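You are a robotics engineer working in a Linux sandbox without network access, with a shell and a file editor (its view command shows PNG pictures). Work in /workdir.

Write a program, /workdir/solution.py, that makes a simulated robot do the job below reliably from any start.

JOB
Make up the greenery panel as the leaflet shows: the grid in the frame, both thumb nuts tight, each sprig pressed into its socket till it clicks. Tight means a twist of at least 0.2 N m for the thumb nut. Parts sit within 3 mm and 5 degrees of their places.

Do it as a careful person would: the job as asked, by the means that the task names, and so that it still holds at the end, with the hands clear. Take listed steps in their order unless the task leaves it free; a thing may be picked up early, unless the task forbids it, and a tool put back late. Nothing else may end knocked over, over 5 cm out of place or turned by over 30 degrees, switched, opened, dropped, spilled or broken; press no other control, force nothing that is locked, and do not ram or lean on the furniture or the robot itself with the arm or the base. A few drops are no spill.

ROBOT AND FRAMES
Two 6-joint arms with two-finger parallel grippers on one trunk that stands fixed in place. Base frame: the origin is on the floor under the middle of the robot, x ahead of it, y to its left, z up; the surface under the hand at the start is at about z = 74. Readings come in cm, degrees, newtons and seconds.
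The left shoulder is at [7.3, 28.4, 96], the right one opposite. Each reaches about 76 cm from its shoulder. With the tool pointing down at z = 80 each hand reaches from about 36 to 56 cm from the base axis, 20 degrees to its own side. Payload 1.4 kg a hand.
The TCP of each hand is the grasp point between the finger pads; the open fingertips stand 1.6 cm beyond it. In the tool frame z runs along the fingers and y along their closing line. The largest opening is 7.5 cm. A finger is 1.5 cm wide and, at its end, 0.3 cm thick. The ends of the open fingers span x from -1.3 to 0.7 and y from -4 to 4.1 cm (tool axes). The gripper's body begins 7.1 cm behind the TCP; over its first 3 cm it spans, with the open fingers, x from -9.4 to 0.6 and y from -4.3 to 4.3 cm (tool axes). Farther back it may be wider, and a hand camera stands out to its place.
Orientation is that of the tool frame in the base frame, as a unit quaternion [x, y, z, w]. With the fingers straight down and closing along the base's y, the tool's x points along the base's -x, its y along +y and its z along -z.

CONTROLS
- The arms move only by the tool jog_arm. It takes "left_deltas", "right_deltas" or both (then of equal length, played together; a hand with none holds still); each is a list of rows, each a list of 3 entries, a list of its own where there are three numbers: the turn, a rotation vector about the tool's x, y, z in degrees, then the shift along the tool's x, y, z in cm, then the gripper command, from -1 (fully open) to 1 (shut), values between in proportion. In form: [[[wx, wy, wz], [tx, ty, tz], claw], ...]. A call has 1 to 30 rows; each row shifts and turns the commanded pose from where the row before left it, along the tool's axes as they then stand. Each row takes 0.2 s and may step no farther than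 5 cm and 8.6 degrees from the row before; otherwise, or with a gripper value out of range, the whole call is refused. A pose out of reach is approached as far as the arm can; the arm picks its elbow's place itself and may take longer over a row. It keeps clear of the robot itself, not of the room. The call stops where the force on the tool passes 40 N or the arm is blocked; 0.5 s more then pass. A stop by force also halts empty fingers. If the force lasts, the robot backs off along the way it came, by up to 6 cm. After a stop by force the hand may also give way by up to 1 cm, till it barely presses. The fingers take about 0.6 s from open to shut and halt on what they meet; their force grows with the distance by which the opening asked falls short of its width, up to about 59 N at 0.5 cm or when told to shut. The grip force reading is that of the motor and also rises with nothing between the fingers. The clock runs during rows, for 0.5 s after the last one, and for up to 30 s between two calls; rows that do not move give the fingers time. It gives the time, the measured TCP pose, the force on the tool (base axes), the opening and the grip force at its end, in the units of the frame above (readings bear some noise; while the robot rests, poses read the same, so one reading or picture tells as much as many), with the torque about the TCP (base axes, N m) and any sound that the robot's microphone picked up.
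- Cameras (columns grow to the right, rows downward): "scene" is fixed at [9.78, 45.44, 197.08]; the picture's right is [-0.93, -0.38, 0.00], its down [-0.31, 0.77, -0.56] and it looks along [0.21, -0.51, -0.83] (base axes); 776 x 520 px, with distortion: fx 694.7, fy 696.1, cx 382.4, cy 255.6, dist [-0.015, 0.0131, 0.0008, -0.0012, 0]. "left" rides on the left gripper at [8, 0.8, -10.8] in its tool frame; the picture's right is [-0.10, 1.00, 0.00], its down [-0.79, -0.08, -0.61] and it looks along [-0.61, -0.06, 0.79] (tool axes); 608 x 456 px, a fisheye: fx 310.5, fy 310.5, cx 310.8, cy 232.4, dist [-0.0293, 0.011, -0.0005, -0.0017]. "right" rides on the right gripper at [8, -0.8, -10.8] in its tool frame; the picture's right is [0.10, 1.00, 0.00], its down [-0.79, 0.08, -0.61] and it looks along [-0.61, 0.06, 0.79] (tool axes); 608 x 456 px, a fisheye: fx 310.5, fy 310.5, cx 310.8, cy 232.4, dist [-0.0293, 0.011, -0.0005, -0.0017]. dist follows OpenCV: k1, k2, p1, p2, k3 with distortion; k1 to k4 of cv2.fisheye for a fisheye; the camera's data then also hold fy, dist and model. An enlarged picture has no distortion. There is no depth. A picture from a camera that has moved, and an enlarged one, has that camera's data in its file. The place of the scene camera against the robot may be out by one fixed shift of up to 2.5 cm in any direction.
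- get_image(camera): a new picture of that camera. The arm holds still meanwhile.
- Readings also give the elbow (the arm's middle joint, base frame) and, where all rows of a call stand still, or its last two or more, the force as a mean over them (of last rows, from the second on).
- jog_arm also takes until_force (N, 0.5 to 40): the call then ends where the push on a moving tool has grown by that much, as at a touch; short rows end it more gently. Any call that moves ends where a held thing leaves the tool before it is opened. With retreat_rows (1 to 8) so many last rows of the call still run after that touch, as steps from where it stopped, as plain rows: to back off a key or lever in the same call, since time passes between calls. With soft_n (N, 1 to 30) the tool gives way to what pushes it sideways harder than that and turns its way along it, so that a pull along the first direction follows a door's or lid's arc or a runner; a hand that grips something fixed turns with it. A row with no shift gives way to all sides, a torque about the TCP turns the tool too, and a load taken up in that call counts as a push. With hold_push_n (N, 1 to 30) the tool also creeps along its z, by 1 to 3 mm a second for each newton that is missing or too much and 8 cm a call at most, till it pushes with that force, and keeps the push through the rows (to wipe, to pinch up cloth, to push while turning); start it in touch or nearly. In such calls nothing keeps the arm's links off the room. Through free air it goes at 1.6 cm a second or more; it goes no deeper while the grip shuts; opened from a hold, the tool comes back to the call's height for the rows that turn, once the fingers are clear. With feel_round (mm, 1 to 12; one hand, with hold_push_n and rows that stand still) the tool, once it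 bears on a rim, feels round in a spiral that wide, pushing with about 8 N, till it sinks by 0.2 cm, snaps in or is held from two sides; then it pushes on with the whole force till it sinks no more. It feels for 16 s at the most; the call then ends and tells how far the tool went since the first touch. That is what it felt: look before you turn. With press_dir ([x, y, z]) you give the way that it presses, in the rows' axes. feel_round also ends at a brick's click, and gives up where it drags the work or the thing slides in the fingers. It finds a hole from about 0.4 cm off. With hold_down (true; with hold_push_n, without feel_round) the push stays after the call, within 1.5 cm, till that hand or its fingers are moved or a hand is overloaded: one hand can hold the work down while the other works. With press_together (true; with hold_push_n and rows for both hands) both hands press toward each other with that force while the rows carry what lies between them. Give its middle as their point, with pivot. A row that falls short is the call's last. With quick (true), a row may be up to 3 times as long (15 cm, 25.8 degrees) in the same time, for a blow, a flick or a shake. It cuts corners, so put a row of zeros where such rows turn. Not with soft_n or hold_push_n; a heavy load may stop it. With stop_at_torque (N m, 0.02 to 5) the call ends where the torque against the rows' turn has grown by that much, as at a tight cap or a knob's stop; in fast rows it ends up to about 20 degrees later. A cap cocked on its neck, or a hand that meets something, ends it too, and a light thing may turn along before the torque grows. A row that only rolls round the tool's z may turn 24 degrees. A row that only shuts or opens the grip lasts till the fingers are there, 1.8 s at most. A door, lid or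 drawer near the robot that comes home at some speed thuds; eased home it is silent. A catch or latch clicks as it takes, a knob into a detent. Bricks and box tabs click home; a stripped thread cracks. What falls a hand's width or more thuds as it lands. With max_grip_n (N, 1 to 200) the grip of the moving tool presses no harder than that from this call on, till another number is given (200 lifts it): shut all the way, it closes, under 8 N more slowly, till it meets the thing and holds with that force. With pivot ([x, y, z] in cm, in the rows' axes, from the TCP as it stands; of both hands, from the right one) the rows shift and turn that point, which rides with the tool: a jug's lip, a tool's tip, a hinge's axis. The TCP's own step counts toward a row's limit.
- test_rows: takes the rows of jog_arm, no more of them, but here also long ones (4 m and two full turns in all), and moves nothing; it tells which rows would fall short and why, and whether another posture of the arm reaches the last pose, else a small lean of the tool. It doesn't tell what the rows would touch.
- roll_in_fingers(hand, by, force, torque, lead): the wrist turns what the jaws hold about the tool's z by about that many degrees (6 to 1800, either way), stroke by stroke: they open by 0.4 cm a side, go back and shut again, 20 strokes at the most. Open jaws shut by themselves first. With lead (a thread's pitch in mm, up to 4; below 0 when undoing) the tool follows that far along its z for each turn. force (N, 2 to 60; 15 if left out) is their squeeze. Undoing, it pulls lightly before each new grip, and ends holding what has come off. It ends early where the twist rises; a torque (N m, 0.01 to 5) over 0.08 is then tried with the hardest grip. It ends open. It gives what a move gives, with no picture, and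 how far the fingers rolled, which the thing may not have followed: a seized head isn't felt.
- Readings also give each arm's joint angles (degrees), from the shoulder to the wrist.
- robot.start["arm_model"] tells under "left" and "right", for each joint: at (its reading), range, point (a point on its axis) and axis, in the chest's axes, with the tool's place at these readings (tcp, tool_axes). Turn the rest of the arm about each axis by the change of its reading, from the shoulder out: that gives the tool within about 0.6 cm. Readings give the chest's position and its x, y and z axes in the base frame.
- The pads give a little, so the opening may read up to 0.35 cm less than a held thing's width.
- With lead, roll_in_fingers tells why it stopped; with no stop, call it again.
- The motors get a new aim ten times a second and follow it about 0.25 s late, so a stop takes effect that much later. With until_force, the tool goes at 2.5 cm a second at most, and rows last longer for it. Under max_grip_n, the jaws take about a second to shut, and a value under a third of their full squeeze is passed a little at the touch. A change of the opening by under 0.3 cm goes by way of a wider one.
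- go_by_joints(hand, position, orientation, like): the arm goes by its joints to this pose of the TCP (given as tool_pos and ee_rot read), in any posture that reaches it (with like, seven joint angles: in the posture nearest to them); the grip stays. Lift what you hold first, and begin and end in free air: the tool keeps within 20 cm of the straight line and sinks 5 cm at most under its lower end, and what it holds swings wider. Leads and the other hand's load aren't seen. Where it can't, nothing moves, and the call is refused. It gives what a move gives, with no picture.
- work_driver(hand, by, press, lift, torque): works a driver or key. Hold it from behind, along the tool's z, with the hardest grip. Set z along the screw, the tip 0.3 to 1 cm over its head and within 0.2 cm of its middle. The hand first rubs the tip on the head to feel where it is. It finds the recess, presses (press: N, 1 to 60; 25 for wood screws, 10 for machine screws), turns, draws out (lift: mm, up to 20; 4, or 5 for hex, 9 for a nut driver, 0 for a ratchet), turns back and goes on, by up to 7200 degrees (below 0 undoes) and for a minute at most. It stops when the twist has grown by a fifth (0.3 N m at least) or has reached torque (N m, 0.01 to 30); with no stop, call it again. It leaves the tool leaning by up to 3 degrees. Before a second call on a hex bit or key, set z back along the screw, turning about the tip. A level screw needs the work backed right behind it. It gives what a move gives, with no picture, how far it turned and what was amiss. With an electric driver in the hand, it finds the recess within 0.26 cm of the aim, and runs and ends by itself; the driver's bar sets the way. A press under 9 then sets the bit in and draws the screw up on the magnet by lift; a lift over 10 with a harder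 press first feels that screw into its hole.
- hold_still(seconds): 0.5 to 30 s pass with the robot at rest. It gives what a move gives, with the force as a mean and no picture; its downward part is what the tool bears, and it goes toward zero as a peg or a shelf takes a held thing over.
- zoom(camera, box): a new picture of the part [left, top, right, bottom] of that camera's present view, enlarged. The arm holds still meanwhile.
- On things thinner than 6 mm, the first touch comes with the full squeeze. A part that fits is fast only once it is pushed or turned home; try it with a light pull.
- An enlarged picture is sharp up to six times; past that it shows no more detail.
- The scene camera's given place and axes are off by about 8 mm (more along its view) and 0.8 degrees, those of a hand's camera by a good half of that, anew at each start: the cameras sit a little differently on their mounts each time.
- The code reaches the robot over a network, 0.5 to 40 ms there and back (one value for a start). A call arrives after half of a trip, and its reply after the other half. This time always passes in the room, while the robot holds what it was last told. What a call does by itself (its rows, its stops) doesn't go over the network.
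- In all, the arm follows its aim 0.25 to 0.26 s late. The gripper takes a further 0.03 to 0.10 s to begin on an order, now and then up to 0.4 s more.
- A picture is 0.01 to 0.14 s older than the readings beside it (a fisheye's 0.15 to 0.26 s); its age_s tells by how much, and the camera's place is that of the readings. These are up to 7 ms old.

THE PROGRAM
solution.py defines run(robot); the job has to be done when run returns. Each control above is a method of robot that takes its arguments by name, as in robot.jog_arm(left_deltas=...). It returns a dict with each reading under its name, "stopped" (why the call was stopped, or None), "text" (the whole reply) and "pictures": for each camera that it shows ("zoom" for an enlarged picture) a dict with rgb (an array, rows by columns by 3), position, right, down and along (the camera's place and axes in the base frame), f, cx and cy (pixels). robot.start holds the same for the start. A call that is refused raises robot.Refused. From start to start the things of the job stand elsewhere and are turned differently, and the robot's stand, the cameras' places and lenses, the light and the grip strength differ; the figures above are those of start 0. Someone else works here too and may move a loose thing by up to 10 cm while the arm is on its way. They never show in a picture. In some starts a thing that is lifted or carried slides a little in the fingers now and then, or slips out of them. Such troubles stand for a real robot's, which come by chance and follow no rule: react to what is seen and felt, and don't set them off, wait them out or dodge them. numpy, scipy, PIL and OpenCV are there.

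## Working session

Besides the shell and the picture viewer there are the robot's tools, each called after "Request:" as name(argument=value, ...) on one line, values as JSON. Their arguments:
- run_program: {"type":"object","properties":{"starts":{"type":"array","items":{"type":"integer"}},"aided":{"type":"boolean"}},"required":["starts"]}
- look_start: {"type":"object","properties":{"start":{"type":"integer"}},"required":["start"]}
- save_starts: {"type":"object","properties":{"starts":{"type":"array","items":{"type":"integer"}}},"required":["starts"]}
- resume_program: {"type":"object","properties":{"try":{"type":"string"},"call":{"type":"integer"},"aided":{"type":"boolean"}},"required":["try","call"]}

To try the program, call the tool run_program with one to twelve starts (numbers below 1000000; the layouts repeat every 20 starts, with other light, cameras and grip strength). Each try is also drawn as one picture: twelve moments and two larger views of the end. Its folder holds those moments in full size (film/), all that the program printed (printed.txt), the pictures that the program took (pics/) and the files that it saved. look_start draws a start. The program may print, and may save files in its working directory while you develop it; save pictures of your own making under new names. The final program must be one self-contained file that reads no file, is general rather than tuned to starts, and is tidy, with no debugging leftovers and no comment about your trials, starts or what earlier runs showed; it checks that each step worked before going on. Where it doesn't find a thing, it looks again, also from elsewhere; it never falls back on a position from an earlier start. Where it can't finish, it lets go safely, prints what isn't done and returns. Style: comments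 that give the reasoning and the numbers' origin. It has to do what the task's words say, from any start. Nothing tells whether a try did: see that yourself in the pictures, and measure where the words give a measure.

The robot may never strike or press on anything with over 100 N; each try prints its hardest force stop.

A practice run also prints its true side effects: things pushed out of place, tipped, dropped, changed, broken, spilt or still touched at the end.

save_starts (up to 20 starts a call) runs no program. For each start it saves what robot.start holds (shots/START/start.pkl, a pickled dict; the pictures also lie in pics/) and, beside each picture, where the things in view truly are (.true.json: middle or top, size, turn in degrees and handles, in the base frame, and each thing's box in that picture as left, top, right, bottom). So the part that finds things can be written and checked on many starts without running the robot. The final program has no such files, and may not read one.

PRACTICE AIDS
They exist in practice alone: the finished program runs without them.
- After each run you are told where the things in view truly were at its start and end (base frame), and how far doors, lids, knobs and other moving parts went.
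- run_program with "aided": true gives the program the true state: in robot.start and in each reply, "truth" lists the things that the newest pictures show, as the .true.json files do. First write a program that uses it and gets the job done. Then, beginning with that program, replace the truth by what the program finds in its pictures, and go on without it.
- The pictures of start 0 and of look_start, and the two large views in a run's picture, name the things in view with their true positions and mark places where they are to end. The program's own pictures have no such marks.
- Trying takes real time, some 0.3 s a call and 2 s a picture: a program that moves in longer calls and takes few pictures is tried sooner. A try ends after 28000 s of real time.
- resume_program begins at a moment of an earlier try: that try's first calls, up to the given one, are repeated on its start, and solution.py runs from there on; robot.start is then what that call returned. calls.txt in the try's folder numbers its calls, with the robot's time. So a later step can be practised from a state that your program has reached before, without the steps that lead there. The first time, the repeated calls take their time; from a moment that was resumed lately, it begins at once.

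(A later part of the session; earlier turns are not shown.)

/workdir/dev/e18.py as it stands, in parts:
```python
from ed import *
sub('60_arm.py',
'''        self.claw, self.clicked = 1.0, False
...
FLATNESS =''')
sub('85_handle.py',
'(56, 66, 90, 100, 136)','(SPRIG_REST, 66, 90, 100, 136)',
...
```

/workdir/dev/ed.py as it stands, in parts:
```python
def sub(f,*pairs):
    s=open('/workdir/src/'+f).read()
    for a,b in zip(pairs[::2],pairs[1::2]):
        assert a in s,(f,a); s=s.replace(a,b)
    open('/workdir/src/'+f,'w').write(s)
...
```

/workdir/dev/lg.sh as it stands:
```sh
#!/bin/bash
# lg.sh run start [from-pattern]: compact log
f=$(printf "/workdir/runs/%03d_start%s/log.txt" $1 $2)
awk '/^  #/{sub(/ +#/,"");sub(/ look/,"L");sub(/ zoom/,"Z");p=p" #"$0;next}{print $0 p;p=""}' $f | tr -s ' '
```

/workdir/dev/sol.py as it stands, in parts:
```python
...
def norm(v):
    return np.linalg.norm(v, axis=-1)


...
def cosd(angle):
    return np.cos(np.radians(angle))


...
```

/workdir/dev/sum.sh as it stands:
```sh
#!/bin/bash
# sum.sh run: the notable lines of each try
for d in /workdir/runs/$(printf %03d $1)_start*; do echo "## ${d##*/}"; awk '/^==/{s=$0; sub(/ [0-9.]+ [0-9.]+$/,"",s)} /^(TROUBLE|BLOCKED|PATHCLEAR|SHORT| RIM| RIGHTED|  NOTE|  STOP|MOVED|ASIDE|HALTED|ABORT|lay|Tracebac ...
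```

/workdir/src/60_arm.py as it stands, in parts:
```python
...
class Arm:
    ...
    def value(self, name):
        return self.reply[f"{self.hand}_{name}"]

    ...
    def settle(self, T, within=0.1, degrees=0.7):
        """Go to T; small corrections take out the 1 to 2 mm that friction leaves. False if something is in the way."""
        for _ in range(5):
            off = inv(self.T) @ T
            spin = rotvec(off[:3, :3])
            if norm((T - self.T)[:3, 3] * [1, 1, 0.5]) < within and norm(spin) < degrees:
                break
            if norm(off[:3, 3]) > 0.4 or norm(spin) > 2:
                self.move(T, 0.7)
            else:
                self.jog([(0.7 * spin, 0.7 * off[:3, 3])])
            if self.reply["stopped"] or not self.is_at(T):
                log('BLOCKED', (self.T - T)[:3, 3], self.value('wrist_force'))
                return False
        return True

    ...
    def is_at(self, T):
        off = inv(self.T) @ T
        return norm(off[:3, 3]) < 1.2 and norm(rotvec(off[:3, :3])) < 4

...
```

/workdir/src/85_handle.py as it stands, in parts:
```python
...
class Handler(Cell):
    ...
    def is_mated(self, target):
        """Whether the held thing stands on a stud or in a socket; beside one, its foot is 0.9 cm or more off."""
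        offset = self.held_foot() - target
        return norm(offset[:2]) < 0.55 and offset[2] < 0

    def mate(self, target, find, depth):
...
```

```bash
cd /workdir; dev/sum.sh 39; for s in 61 62 63; do grep -E '^(TILT| press| RIGHTED)' runs/039_start$s/log.txt | tr -s ' ' | sed -E 's/\] \[[^]]*\] [0-9]+ / /' | awk '/^TILT/{printf "\n"} {printf "%s ", $0}'; done; echo; grep -h '^started' runs/039*/log.txt
```

```text
## 039_start61
== white sprig 1: < RIGHTED False>
== yellow sprig 1: < RIGHTED False>
== yellow sprig 3: < RIGHTED True>
== yellow sprig 4: < RIGHTED False>
== purple sprig 2: < RIGHTED False>
## 039_start62
== white sprig 1: < RIGHTED False>
== yellow sprig 1: < RIGHTED False>
== yellow sprig 3: < RIGHTED False>
== yellow sprig 4: < RIGHTED False>
== purple sprig 2: < RIGHTED False>
## 039_start63
== white sprig 1: < RIGHTED False>
== yellow sprig 1: < RIGHTED False>
== yellow sprig 4: < RIGHTED True>
== purple sprig 1: lay MOVED
== purple sprig 2: < RIGHTED False>
## 039_start64
== thumb nut 1: <TROUBLE dropped on purpose>
== thumb nut 1: lay lay
== white sprig 1: < STOP 484 stopped in row 1 (right hand): the held thing left the tool; the commanded pose is now the measured one> <TROUBLE what the right hand held has slipped out>
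== yellow sprig 1: <TROUBLE dropped on purpose> lay
== yellow sprig 2: <TROUBLE dropped on purpose>
== yellow sprig 2: MOVED lay lay
== yellow sprig 3: MOVED <TROUBLE dropped on purpose>
== yellow sprig 3: MOVED lay
## 039_start65
== thumb nut 1: <TROUBLE dropped on purpose>
== thumb nut 1: < NOTE 188 right hand out of reach, approached as far as the arm can: row 23 (row 23: joint 4 at its end (1 is at the shoulder); s> <SHORT [43.38 -2.56 79.03] [44.45 -1.67 87.25] [ 58.67 53.18 110.42 -88.81 173.56 -13. ] [ 57.26 64.93 107.52 -80.58 177.12 1.> < STOP 191 stopped in row 11 (right hand): the force on the tool passed its limit at 45 N (the readings are from after the stop); > <SHORT [43.38 -2.56 79.03] [43.6 -1.99 84.22] [ 59.4 56.17 109.19 -81.15 177.46 -4.79] [ 57.26 64.93 107.52 -80.58 177.12 1.> < NOTE 192 right hand out of reach, approached as far as the arm can: row 3 (row 3: joint 5 at its end (1 is at the shoulder); sho> <TROUBLE the right hand did not get to its place> lay <SHORT [28.02 16.98 76.82] [28.24 17.3 78.1 ] [ 62.02 62.1 54.61 56.54 89.4 102.01] [60.07 66.86 49.55 63.44 89.93 99.92]>
== thumb nut 2: lay <TROUBLE dropped on purpose>
== thumb nut 2: MOVED lay lay
== white sprig 1: <TROUBLE dropped on purpose>
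== yellow sprig 1: <TROUBLE dropped on purpose>
== yellow sprig 2: <TROUBLE dropped on purpose>
== yellow sprig 2: MOVED HALTED HALTED lay MOVED < NOTE 859 right hand out of reach, approached as far as the arm can: row 11 (row 11: the arm would meet the robot's body; short b> <SHORT [21.61 13.8 82.54] [22.02 14.15 82.95] [ 64.52 31.81 104.71 7.16 60.14 -31.1 ] [ 62.23 31.3 109.6 4.27 57.81 -37.> < NOTE 861 right hand out of reach, approached as far as the arm can: row 1 (row 1: the arm would meet the robot's body; short by > < NOTE 862 right hand out of reach, approached as far as the arm can: row 4 (row 4: the arm would meet the robot's body; short by > <SHORT [21.61 13.8 82.54] [21.95 14.02 82.94] [ 64.56 31.56 105.12 7.03 60.26 -31.11] [ 62.23 31.3 109.6 4.27 57.81 -37.> < NOTE 864 right hand out of reach, approached as far as the arm can: row 1 (row 1: the arm would meet the robot's body; short by > <TROUBLE the right hand did not get to its place>
## 039_start70
== thumb nut 2: <TROUBLE dropped on purpose>
== thumb nut 2: MOVED < STOP 300 stopped in row 1 (right hand): the force on the tool passed its limit at 40 N (the readings are from after the stop); t> lay lay
== white sprig 1: < STOP 498 stopped in row 1 (right hand): the held thing left the tool; the commanded pose is now the measured one> <TROUBLE what the right hand held has slipped out>
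== yellow sprig 1: <TROUBLE dropped on purpose> lay
== yellow sprig 1: RIM
== yellow sprig 2: <TROUBLE dropped on purpose>

TILT 8  press [-0.07 0.02 -0.2  [-6.6, -1.7, 22.9] False 8  RIGHTED False  press [ 0.02 0.01 -0.39 [0.5, -0.1, 6.5] True 2 
TILT 10  press [-0.06 0.02 -0.1  [-4.3, -0.4, 23.8] False 8  RIGHTED False  press [-0. -0. -0.38 [-0.6, 1.1, 1.3] True 1 
TILT -10  press [ 0.17 0.3 -0.13 [-5.1, -2.5, 19.6] True 8 
TILT 6  press [-0.03 0.06 -0.11 [-6.7, -4.0, 21.6] False 8  RIGHTED True  press [-0.03 -0.02 -0.13 [-0.7, -2.0, 4.4] True 0 
TILT 8  press [-0.04 0.03 -0.12 [-3.7, -1.8, 23.4] False 6  RIGHTED False  press [-0.02 0.04 -0.45 [-3.0, -0.7, 6.8] True 1 
TILT -8  press [ 0.38 -0.01 -0.24 [-3.2, -0.3, 14.9] True 11 
TILT 10  press [-0.04 -0.09 -0.07 [-4.9, -0.8, 24.8] False 6  RIGHTED False  press [-0.02 0.05 -0.38 [-1.8, 0.5, 3.1] True 2 
TILT 8  press [-0.07 -0.02 -0.17 [-2.9, -0.7, 19.8] False 6  RIGHTED False  press [-0.09 0.06 -0.17 [-4.7, -1.8, 12.2] True 1 
TILT 10  press [-0.05 -0.01 -0.17 [-4.0, -0.2, 22.6] False 8  RIGHTED False  press [-0.03 0.16 -0.06 [1.1, -1.1, 13.7] True 1 
TILT -10  press [ 0.36 -0.16 -0.19 [-4.4, -1.8, 16.5] True 8 
TILT 6  press [ 0.02 0.07 -0.24 [-3.8, -4.1, 20.9] False 8  RIGHTED False  press [-0.07 0.03 -0.17 [-3.6, -4.1, 7.8] True 1 
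TILT 8  press [-0.08 0.03 -0.14 [-3.5, -1.6, 24.1] False 6  RIGHTED False  press [-0.01 -0.04 -0.1  [-2.3, -2.0, 11.5] True 1 
TILT -8  press [ 0.32 0.01 -0.29 [-4.3, -1.8, 17.7] True 11 
TILT 10  press [-0.03 -0.02 -0.14 [-5.6, 0.2, 24.2] False 6  RIGHTED False  press [-0.05 -0.11 -0.11 [-2.3, 3.3, 14.5] True 1 
TILT 8  press [-0.02 -0.04 -0.34 [-5.8, 0.0, 19.7] False 9  RIGHTED False  press [-0.03 -0.15 -0.22 [-1.5, 0.6, 5.6] True 1 
TILT 10  press [-0.07 0.02 -0.26 [-4.0, 0.4, 22.9] False 9  RIGHTED False  press [-0.02 -0.11 -0.45 [-3.7, -0.3, 2.8] True 1 
TILT -10  press [ 0.33 -0.19 -0.16 [-3.6, -1.7, 13.9] True 8 
TILT 6  press [-0.03 -0.09 -0.01 [-4.9, 2.3, 13.1] True 3 
TILT 8  press [ 0.09 0.1 -0.22 [-4.7, -7.4, 20.7] False 10  RIGHTED True  press [-0.04 0.01 -0.28 [0.7, -0.4, -0.8] True 0 
TILT -8  press [ 0.2 -0.07 -0.29 [-0.3, 3.2, 10.1] True 11 
TILT 10  press [-0.06 0.03 -0.12 [-4.7, 0.1, 21.3] False 6  RIGHTED False  press [-0.06 -0.02 -0.45 [-2.4, 0.3, -0.1] True 1 
started 11 [0.7, -0.8, 7.3] [-0.05  0.02 -0.54]
started 15 [-3.9, -0.4, 7.4] [-0.07  0.05 -0.52]
started 0 [2.9, 0.7, 4.9] [-0.05  0.01 -0.48]
started 4 [-4.0, -0.7, 4.6] [-0.01 -0.09 -0.48]
started 4 [-4.0, 2.0, 5.2] [-0.07  0.05 -0.5 ]
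started 11 [-3.8, -1.2, 5.2] [-0.04 -0.06 -0.53]
```

```bash
cd /workdir; dev/lg.sh 39 65 | sed -n '/DROP/,/checkpoint/p' | grep -v '^study\| inhand\| turned' | head -24 | cut -c1-230; awk '$1>=180&&$1<=194' runs/039_start65/trace.txt | tr -s ' '; dev/lg.sh 39 70 | sed -n '/DROP/,/checkpoint/p' | grep -v '^study\| inhand\| turned' | head -12 | cut -c1-230;  awk '$1>=292&&$1<=303' runs/039_start70/trace.txt | tr -s ' '
```

```text
DROP [44.08 -3.08 80.64]
TROUBLE dropped on purpose
== thumb nut 1 20.3 188.1
located thumb nut [45.75 -3.99 76.09] [ 0.95 -0.2 -0.24] 0.73 #157L #158Z #162L #163Z #166L #167Z #170L #171Z
plan 12.89 right [ 1. -0. -0.]
take 0.86 [-0.01 0.02 -0.02] #175Z
take 0.74 [-0.22 0.05 -0.12] #181Z
gap 2.32 [ 0.03 -0.07 0.77]
 NOTE 188 right hand out of reach, approached as far as the arm can: row 23 (row 23: joint 4 at its end (1 is at the shoulder); short by 1.2 cm and 4.0 degrees)
SHORT [43.38 -2.56 79.03] [44.45 -1.67 87.25] [ 58.67 53.18 110.42 -88.81 173.56 -13. ] [ 57.26 64.93 107.52 -80.58 177.12 1.7 ]
 STOP 191 stopped in row 11 (right hand): the force on the tool passed its limit at 45 N (the readings are from after the stop); the commanded pose is now the m
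SHORT [43.38 -2.56 79.03] [43.6 -1.99 84.22] [ 59.4 56.17 109.19 -81.15 177.46 -4.79] [ 57.26 64.93 107.52 -80.58 177.12 1.7 ]
 NOTE 192 right hand out of reach, approached as far as the arm can: row 3 (row 3: joint 5 at its end (1 is at the shoulder); short by 1.1 cm and 0.0 degrees)
TROUBLE the right hand did not get to its place
lay 16.25 [28. 17. 75.25] [ 0.77 -0.64 0. ]
SHORT [28.02 16.98 76.82] [28.24 17.3 78.1 ] [ 62.02 62.1 54.61 56.54 89.4 102.01] [60.07 66.86 49.55 63.44 89.93 99.92]
== thumb nut 1 20.3 283.8
located thumb nut [24.19 3.11 75.46] [0. 0. 1.] 0.9 #226L #227Z #230L #231Z
plan 0.0 right [ 0.21 -0. 0.98]
take 0.98 [-0.1 0.05 -0.03] #235Z
take 0.91 [-0.03 -0. -0.04] #237Z
gap 2.25 [-0.02 0.02 0.9 ]
 grid 236 0.61 [ 0.02 -0. 0.04 -0.06 0.05 -0.04] #244L
 sunk [-0. 0.05 -0.48] [2.2, 1.2, 7.1]
180 245.7 r 1 [ 0.11 -0.57 -0.48] [-0.11 -0.14 0.1 ] -> [45.62, -2.76, 77.59] [2.8, -5.1, 15.6] [-0.34, 0.07, 0.03] 3.56 False False
182 246.4 r 1 [ 0.46 -0.12 -0.14] [-0.01 -0.15 0.16] -> [45.63, -2.75, 77.52] [-1.3, -7.1, 16.0] [-0.29, 0.05, 0.0] 3.56 False False
183 247.2 r 1 [ 0.29 -0.25 -0.2 ] [ 0. -0.13 0.13] -> [45.61, -2.74, 77.48] [-1.5, -7.8, 18.4] [-0.34, 0.05, 0.01] 3.56 False False
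184 247.9 r 1 [ 0.18 -0.26 -0.12] [-0. -0.12 0.1 ] -> [45.61, -2.73, 77.47] [-2.1, -7.4, 17.6] [-0.38, 0.06, 0.02] 3.56 False False
185 248.7 r 1 [ 0.18 -0.26 -0.12] [-0. -0.12 0.09] -> [45.57, -2.78, 77.48] [2.6, -7.5, 19.4] [-0.38, 0.07, 0.02] 3.54 False False
186 249.4 r 1 [ 0.47 -0.01 0.06] [-0.02 -0.09 0.11] -> [45.56, -2.75, 77.44] [0.1, -8.8, 20.3] [-0.37, 0.04, 0.02] 3.56 False False
187 250.7 r 2 [0. 0. 0.] [0. 0. 0.] -> [45.54, -2.69, 77.19] [-2.3, -5.7, 15.6] [-0.05, 0.04, -0.02] 2.32 False False
188 255.8 r 27 [ 57.63 -94.78 -18.43] [ -0.28 0.74 -12.37] -> [43.57, -0.28, 88.06] [-0.3, -0.6, -0.3] [-0.03, 0.0, 0.0] 2.28 False False
189 256.6 r 1 [0. 0. 0.] [0. 0. 0.] -> [43.57, -0.28, 88.05] [0.0, -0.8, 0.7] [-0.01, 0.03, 0.01] 2.28 False False
190 258.1 r 5 [0. 0. 0.] [-2.83 -3.74 -1.72] -> [40.28, -3.06, 90.49] [1.7, 2.0, -2.2] [-0.02, 0.03, 0.01] 2.28 False False
191 261.1 r 11 [3.26 1.28 3.57] [10.89 1.92 1.24] -> [42.76, -0.51, 84.93] [1.0, 2.7, 5.1] [0.19, 0.88, -0.05] 2.25 True False
192 262.2 r 5 [0. 0. 0.] [-2.71 -3.9 -1.57] -> [41.47, -1.99, 85.24] [1.1, 1.4, -2.3] [-0.18, 0.1, 0.0] 2.25 False False
193 268.6 r 27 [-4.51 82.44 49.1 ] [16.84 15.07 -2.75] -> [27.19, 19.5, 79.04] [-0.2, -1.0, 0.6] [-0.05, 0.02, 0.03] 2.25 False False
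194 269.3 r 1 [0. 0. 0.] [0. 0. 0.] -> [27.21, 19.47, 78.99] [-1.3, -3.3, 0.5] [-0.04, -0.02, 0.02] 2.25 False False
DROP [ 48.81 -18.98 81.47]
TROUBLE dropped on purpose
== thumb nut 2 357.3 413.1
MOVED [ 49.04 -18.63 75.4 ] [ 49.54 -16.13 76.3 ] #263L #264Z #267L #268Z
plan 0.0 right [ 0.21 -0. 0.98]
located thumb nut [ 49.81 -16.24 76.07] [ 0.98 -0.19 -0.03] 0.75 #271L #272Z #276L #277Z #280L #281Z #284L #285Z
plan 11.82 right [ 1. -0. -0.]
take 0.83 [-0.13 0.2 -0. ] #289Z
take 0.84 [-0.34 0.04 -0.18] #295Z
 STOP 300 stopped in row 1 (right hand): the force on the tool passed its limit at 40 N (the readings are from after the stop); the commanded pose is now the me
gap 2.86 [ 0.5 -0.15 1.09]
lay 17.6 [30. -7. 75.25] [ 0.17 0.98 -0. ]
292 481.3 r 1 [ 0.01 -0.42 -0.25] [0.01 0.03 0.42] -> [49.99, -16.5, 77.16] [0.6, -3.2, 24.2] [-0.45, 0.07, 0.03] 3.58 False False
293 482.0 r 1 [-0.47 -0.07 -0.24] [0. 0.02 0.21] -> [49.82, -16.53, 77.04] [3.3, -4.3, 25.3] [-0.52, 0.13, 0.04] 3.58 False False
294 482.7 r 1 [-0.39 -0.07 -0.24] [-0.11 0.08 0.14] -> [49.88, -16.5, 77.04] [0.5, -5.5, 26.6] [-0.49, 0.07, 0.03] 3.58 False False
296 483.5 r 1 [-0.68 -0.24 -0.34] [0.23 0.03 0.38] -> [49.67, -16.53, 76.78] [1.2, -4.6, 29.8] [-0.74, 0.21, 0.0] 3.59 False False
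297 484.2 r 1 [-0.28 0.08 -0.22] [0.03 0.09 0.09] -> [49.62, -16.56, 76.69] [1.6, -4.4, 30.1] [-0.75, 0.13, -0.02] 3.58 False False
298 484.9 r 1 [-0.13 -0.02 -0.23] [0. 0.13 0.03] -> [49.61, -16.52, 76.66] [0.3, -5.7, 29.9] [-0.61, 0.1, 0.0] 3.59 False False
299 485.8 r 1 [-0.23 -0.17 -0.25] [-0.01 0.11 0.01] -> [49.65, -16.44, 76.75] [2.6, -6.1, 30.7] [-0.62, 0.16, 0.0] 3.6 False False
300 486.6 r 2 [0. 0. 0.] [0. 0. 0.] -> [50.11, -16.36, 76.94] [3.2, -0.8, 8.3] [-0.16, 0.06, 0.0] 2.86 True False
301 488.1 r 5 [0. 0. 0.] [ 0.02 0.57 -2.94] -> [49.81, -16.45, 79.07] [0.8, -0.3, -1.4] [0.02, -0.06, -0.03] 2.36 False False
303 492.9 r 19 [ 7.47 7.4 -91. ] [10.95 18.54 3.19] -> [30.63, -6.35, 77.87] [-0.1, 0.0, 0.7] [0.0, 0.02, -0.03] 2.36 False False
```

```bash
cd /workdir/dev; cat > e19.py <<'E'
from ed import *
sub('85_handle.py',
'''        return norm(offset[:2]) < 0.55 and offset[2] < 0
''','''        return norm(offset[:2]) < 0.55 and offset[2] < 0 and (self.busy.T @ self.in_hand)[2, 2] > cosd(15)
''')
sub('60_arm.py',
'''            if norm((T - self.T)[:3, 3] * [1, 1, 0.5]) < within and norm(spin) < degrees:
                break
''','''            touching = norm(self.value("wrist_force")) > 14
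            if norm((T - self.T)[:3, 3] * [1, 1, 0.5]) < within and norm(spin) < degrees or touching and self.is_at(T):
                break
''')
E
python3 e19.py; cd ..; cp -r src dev/src_040; dev/build.sh "STEP_CALLS=400"
```

```text
(no output)
```

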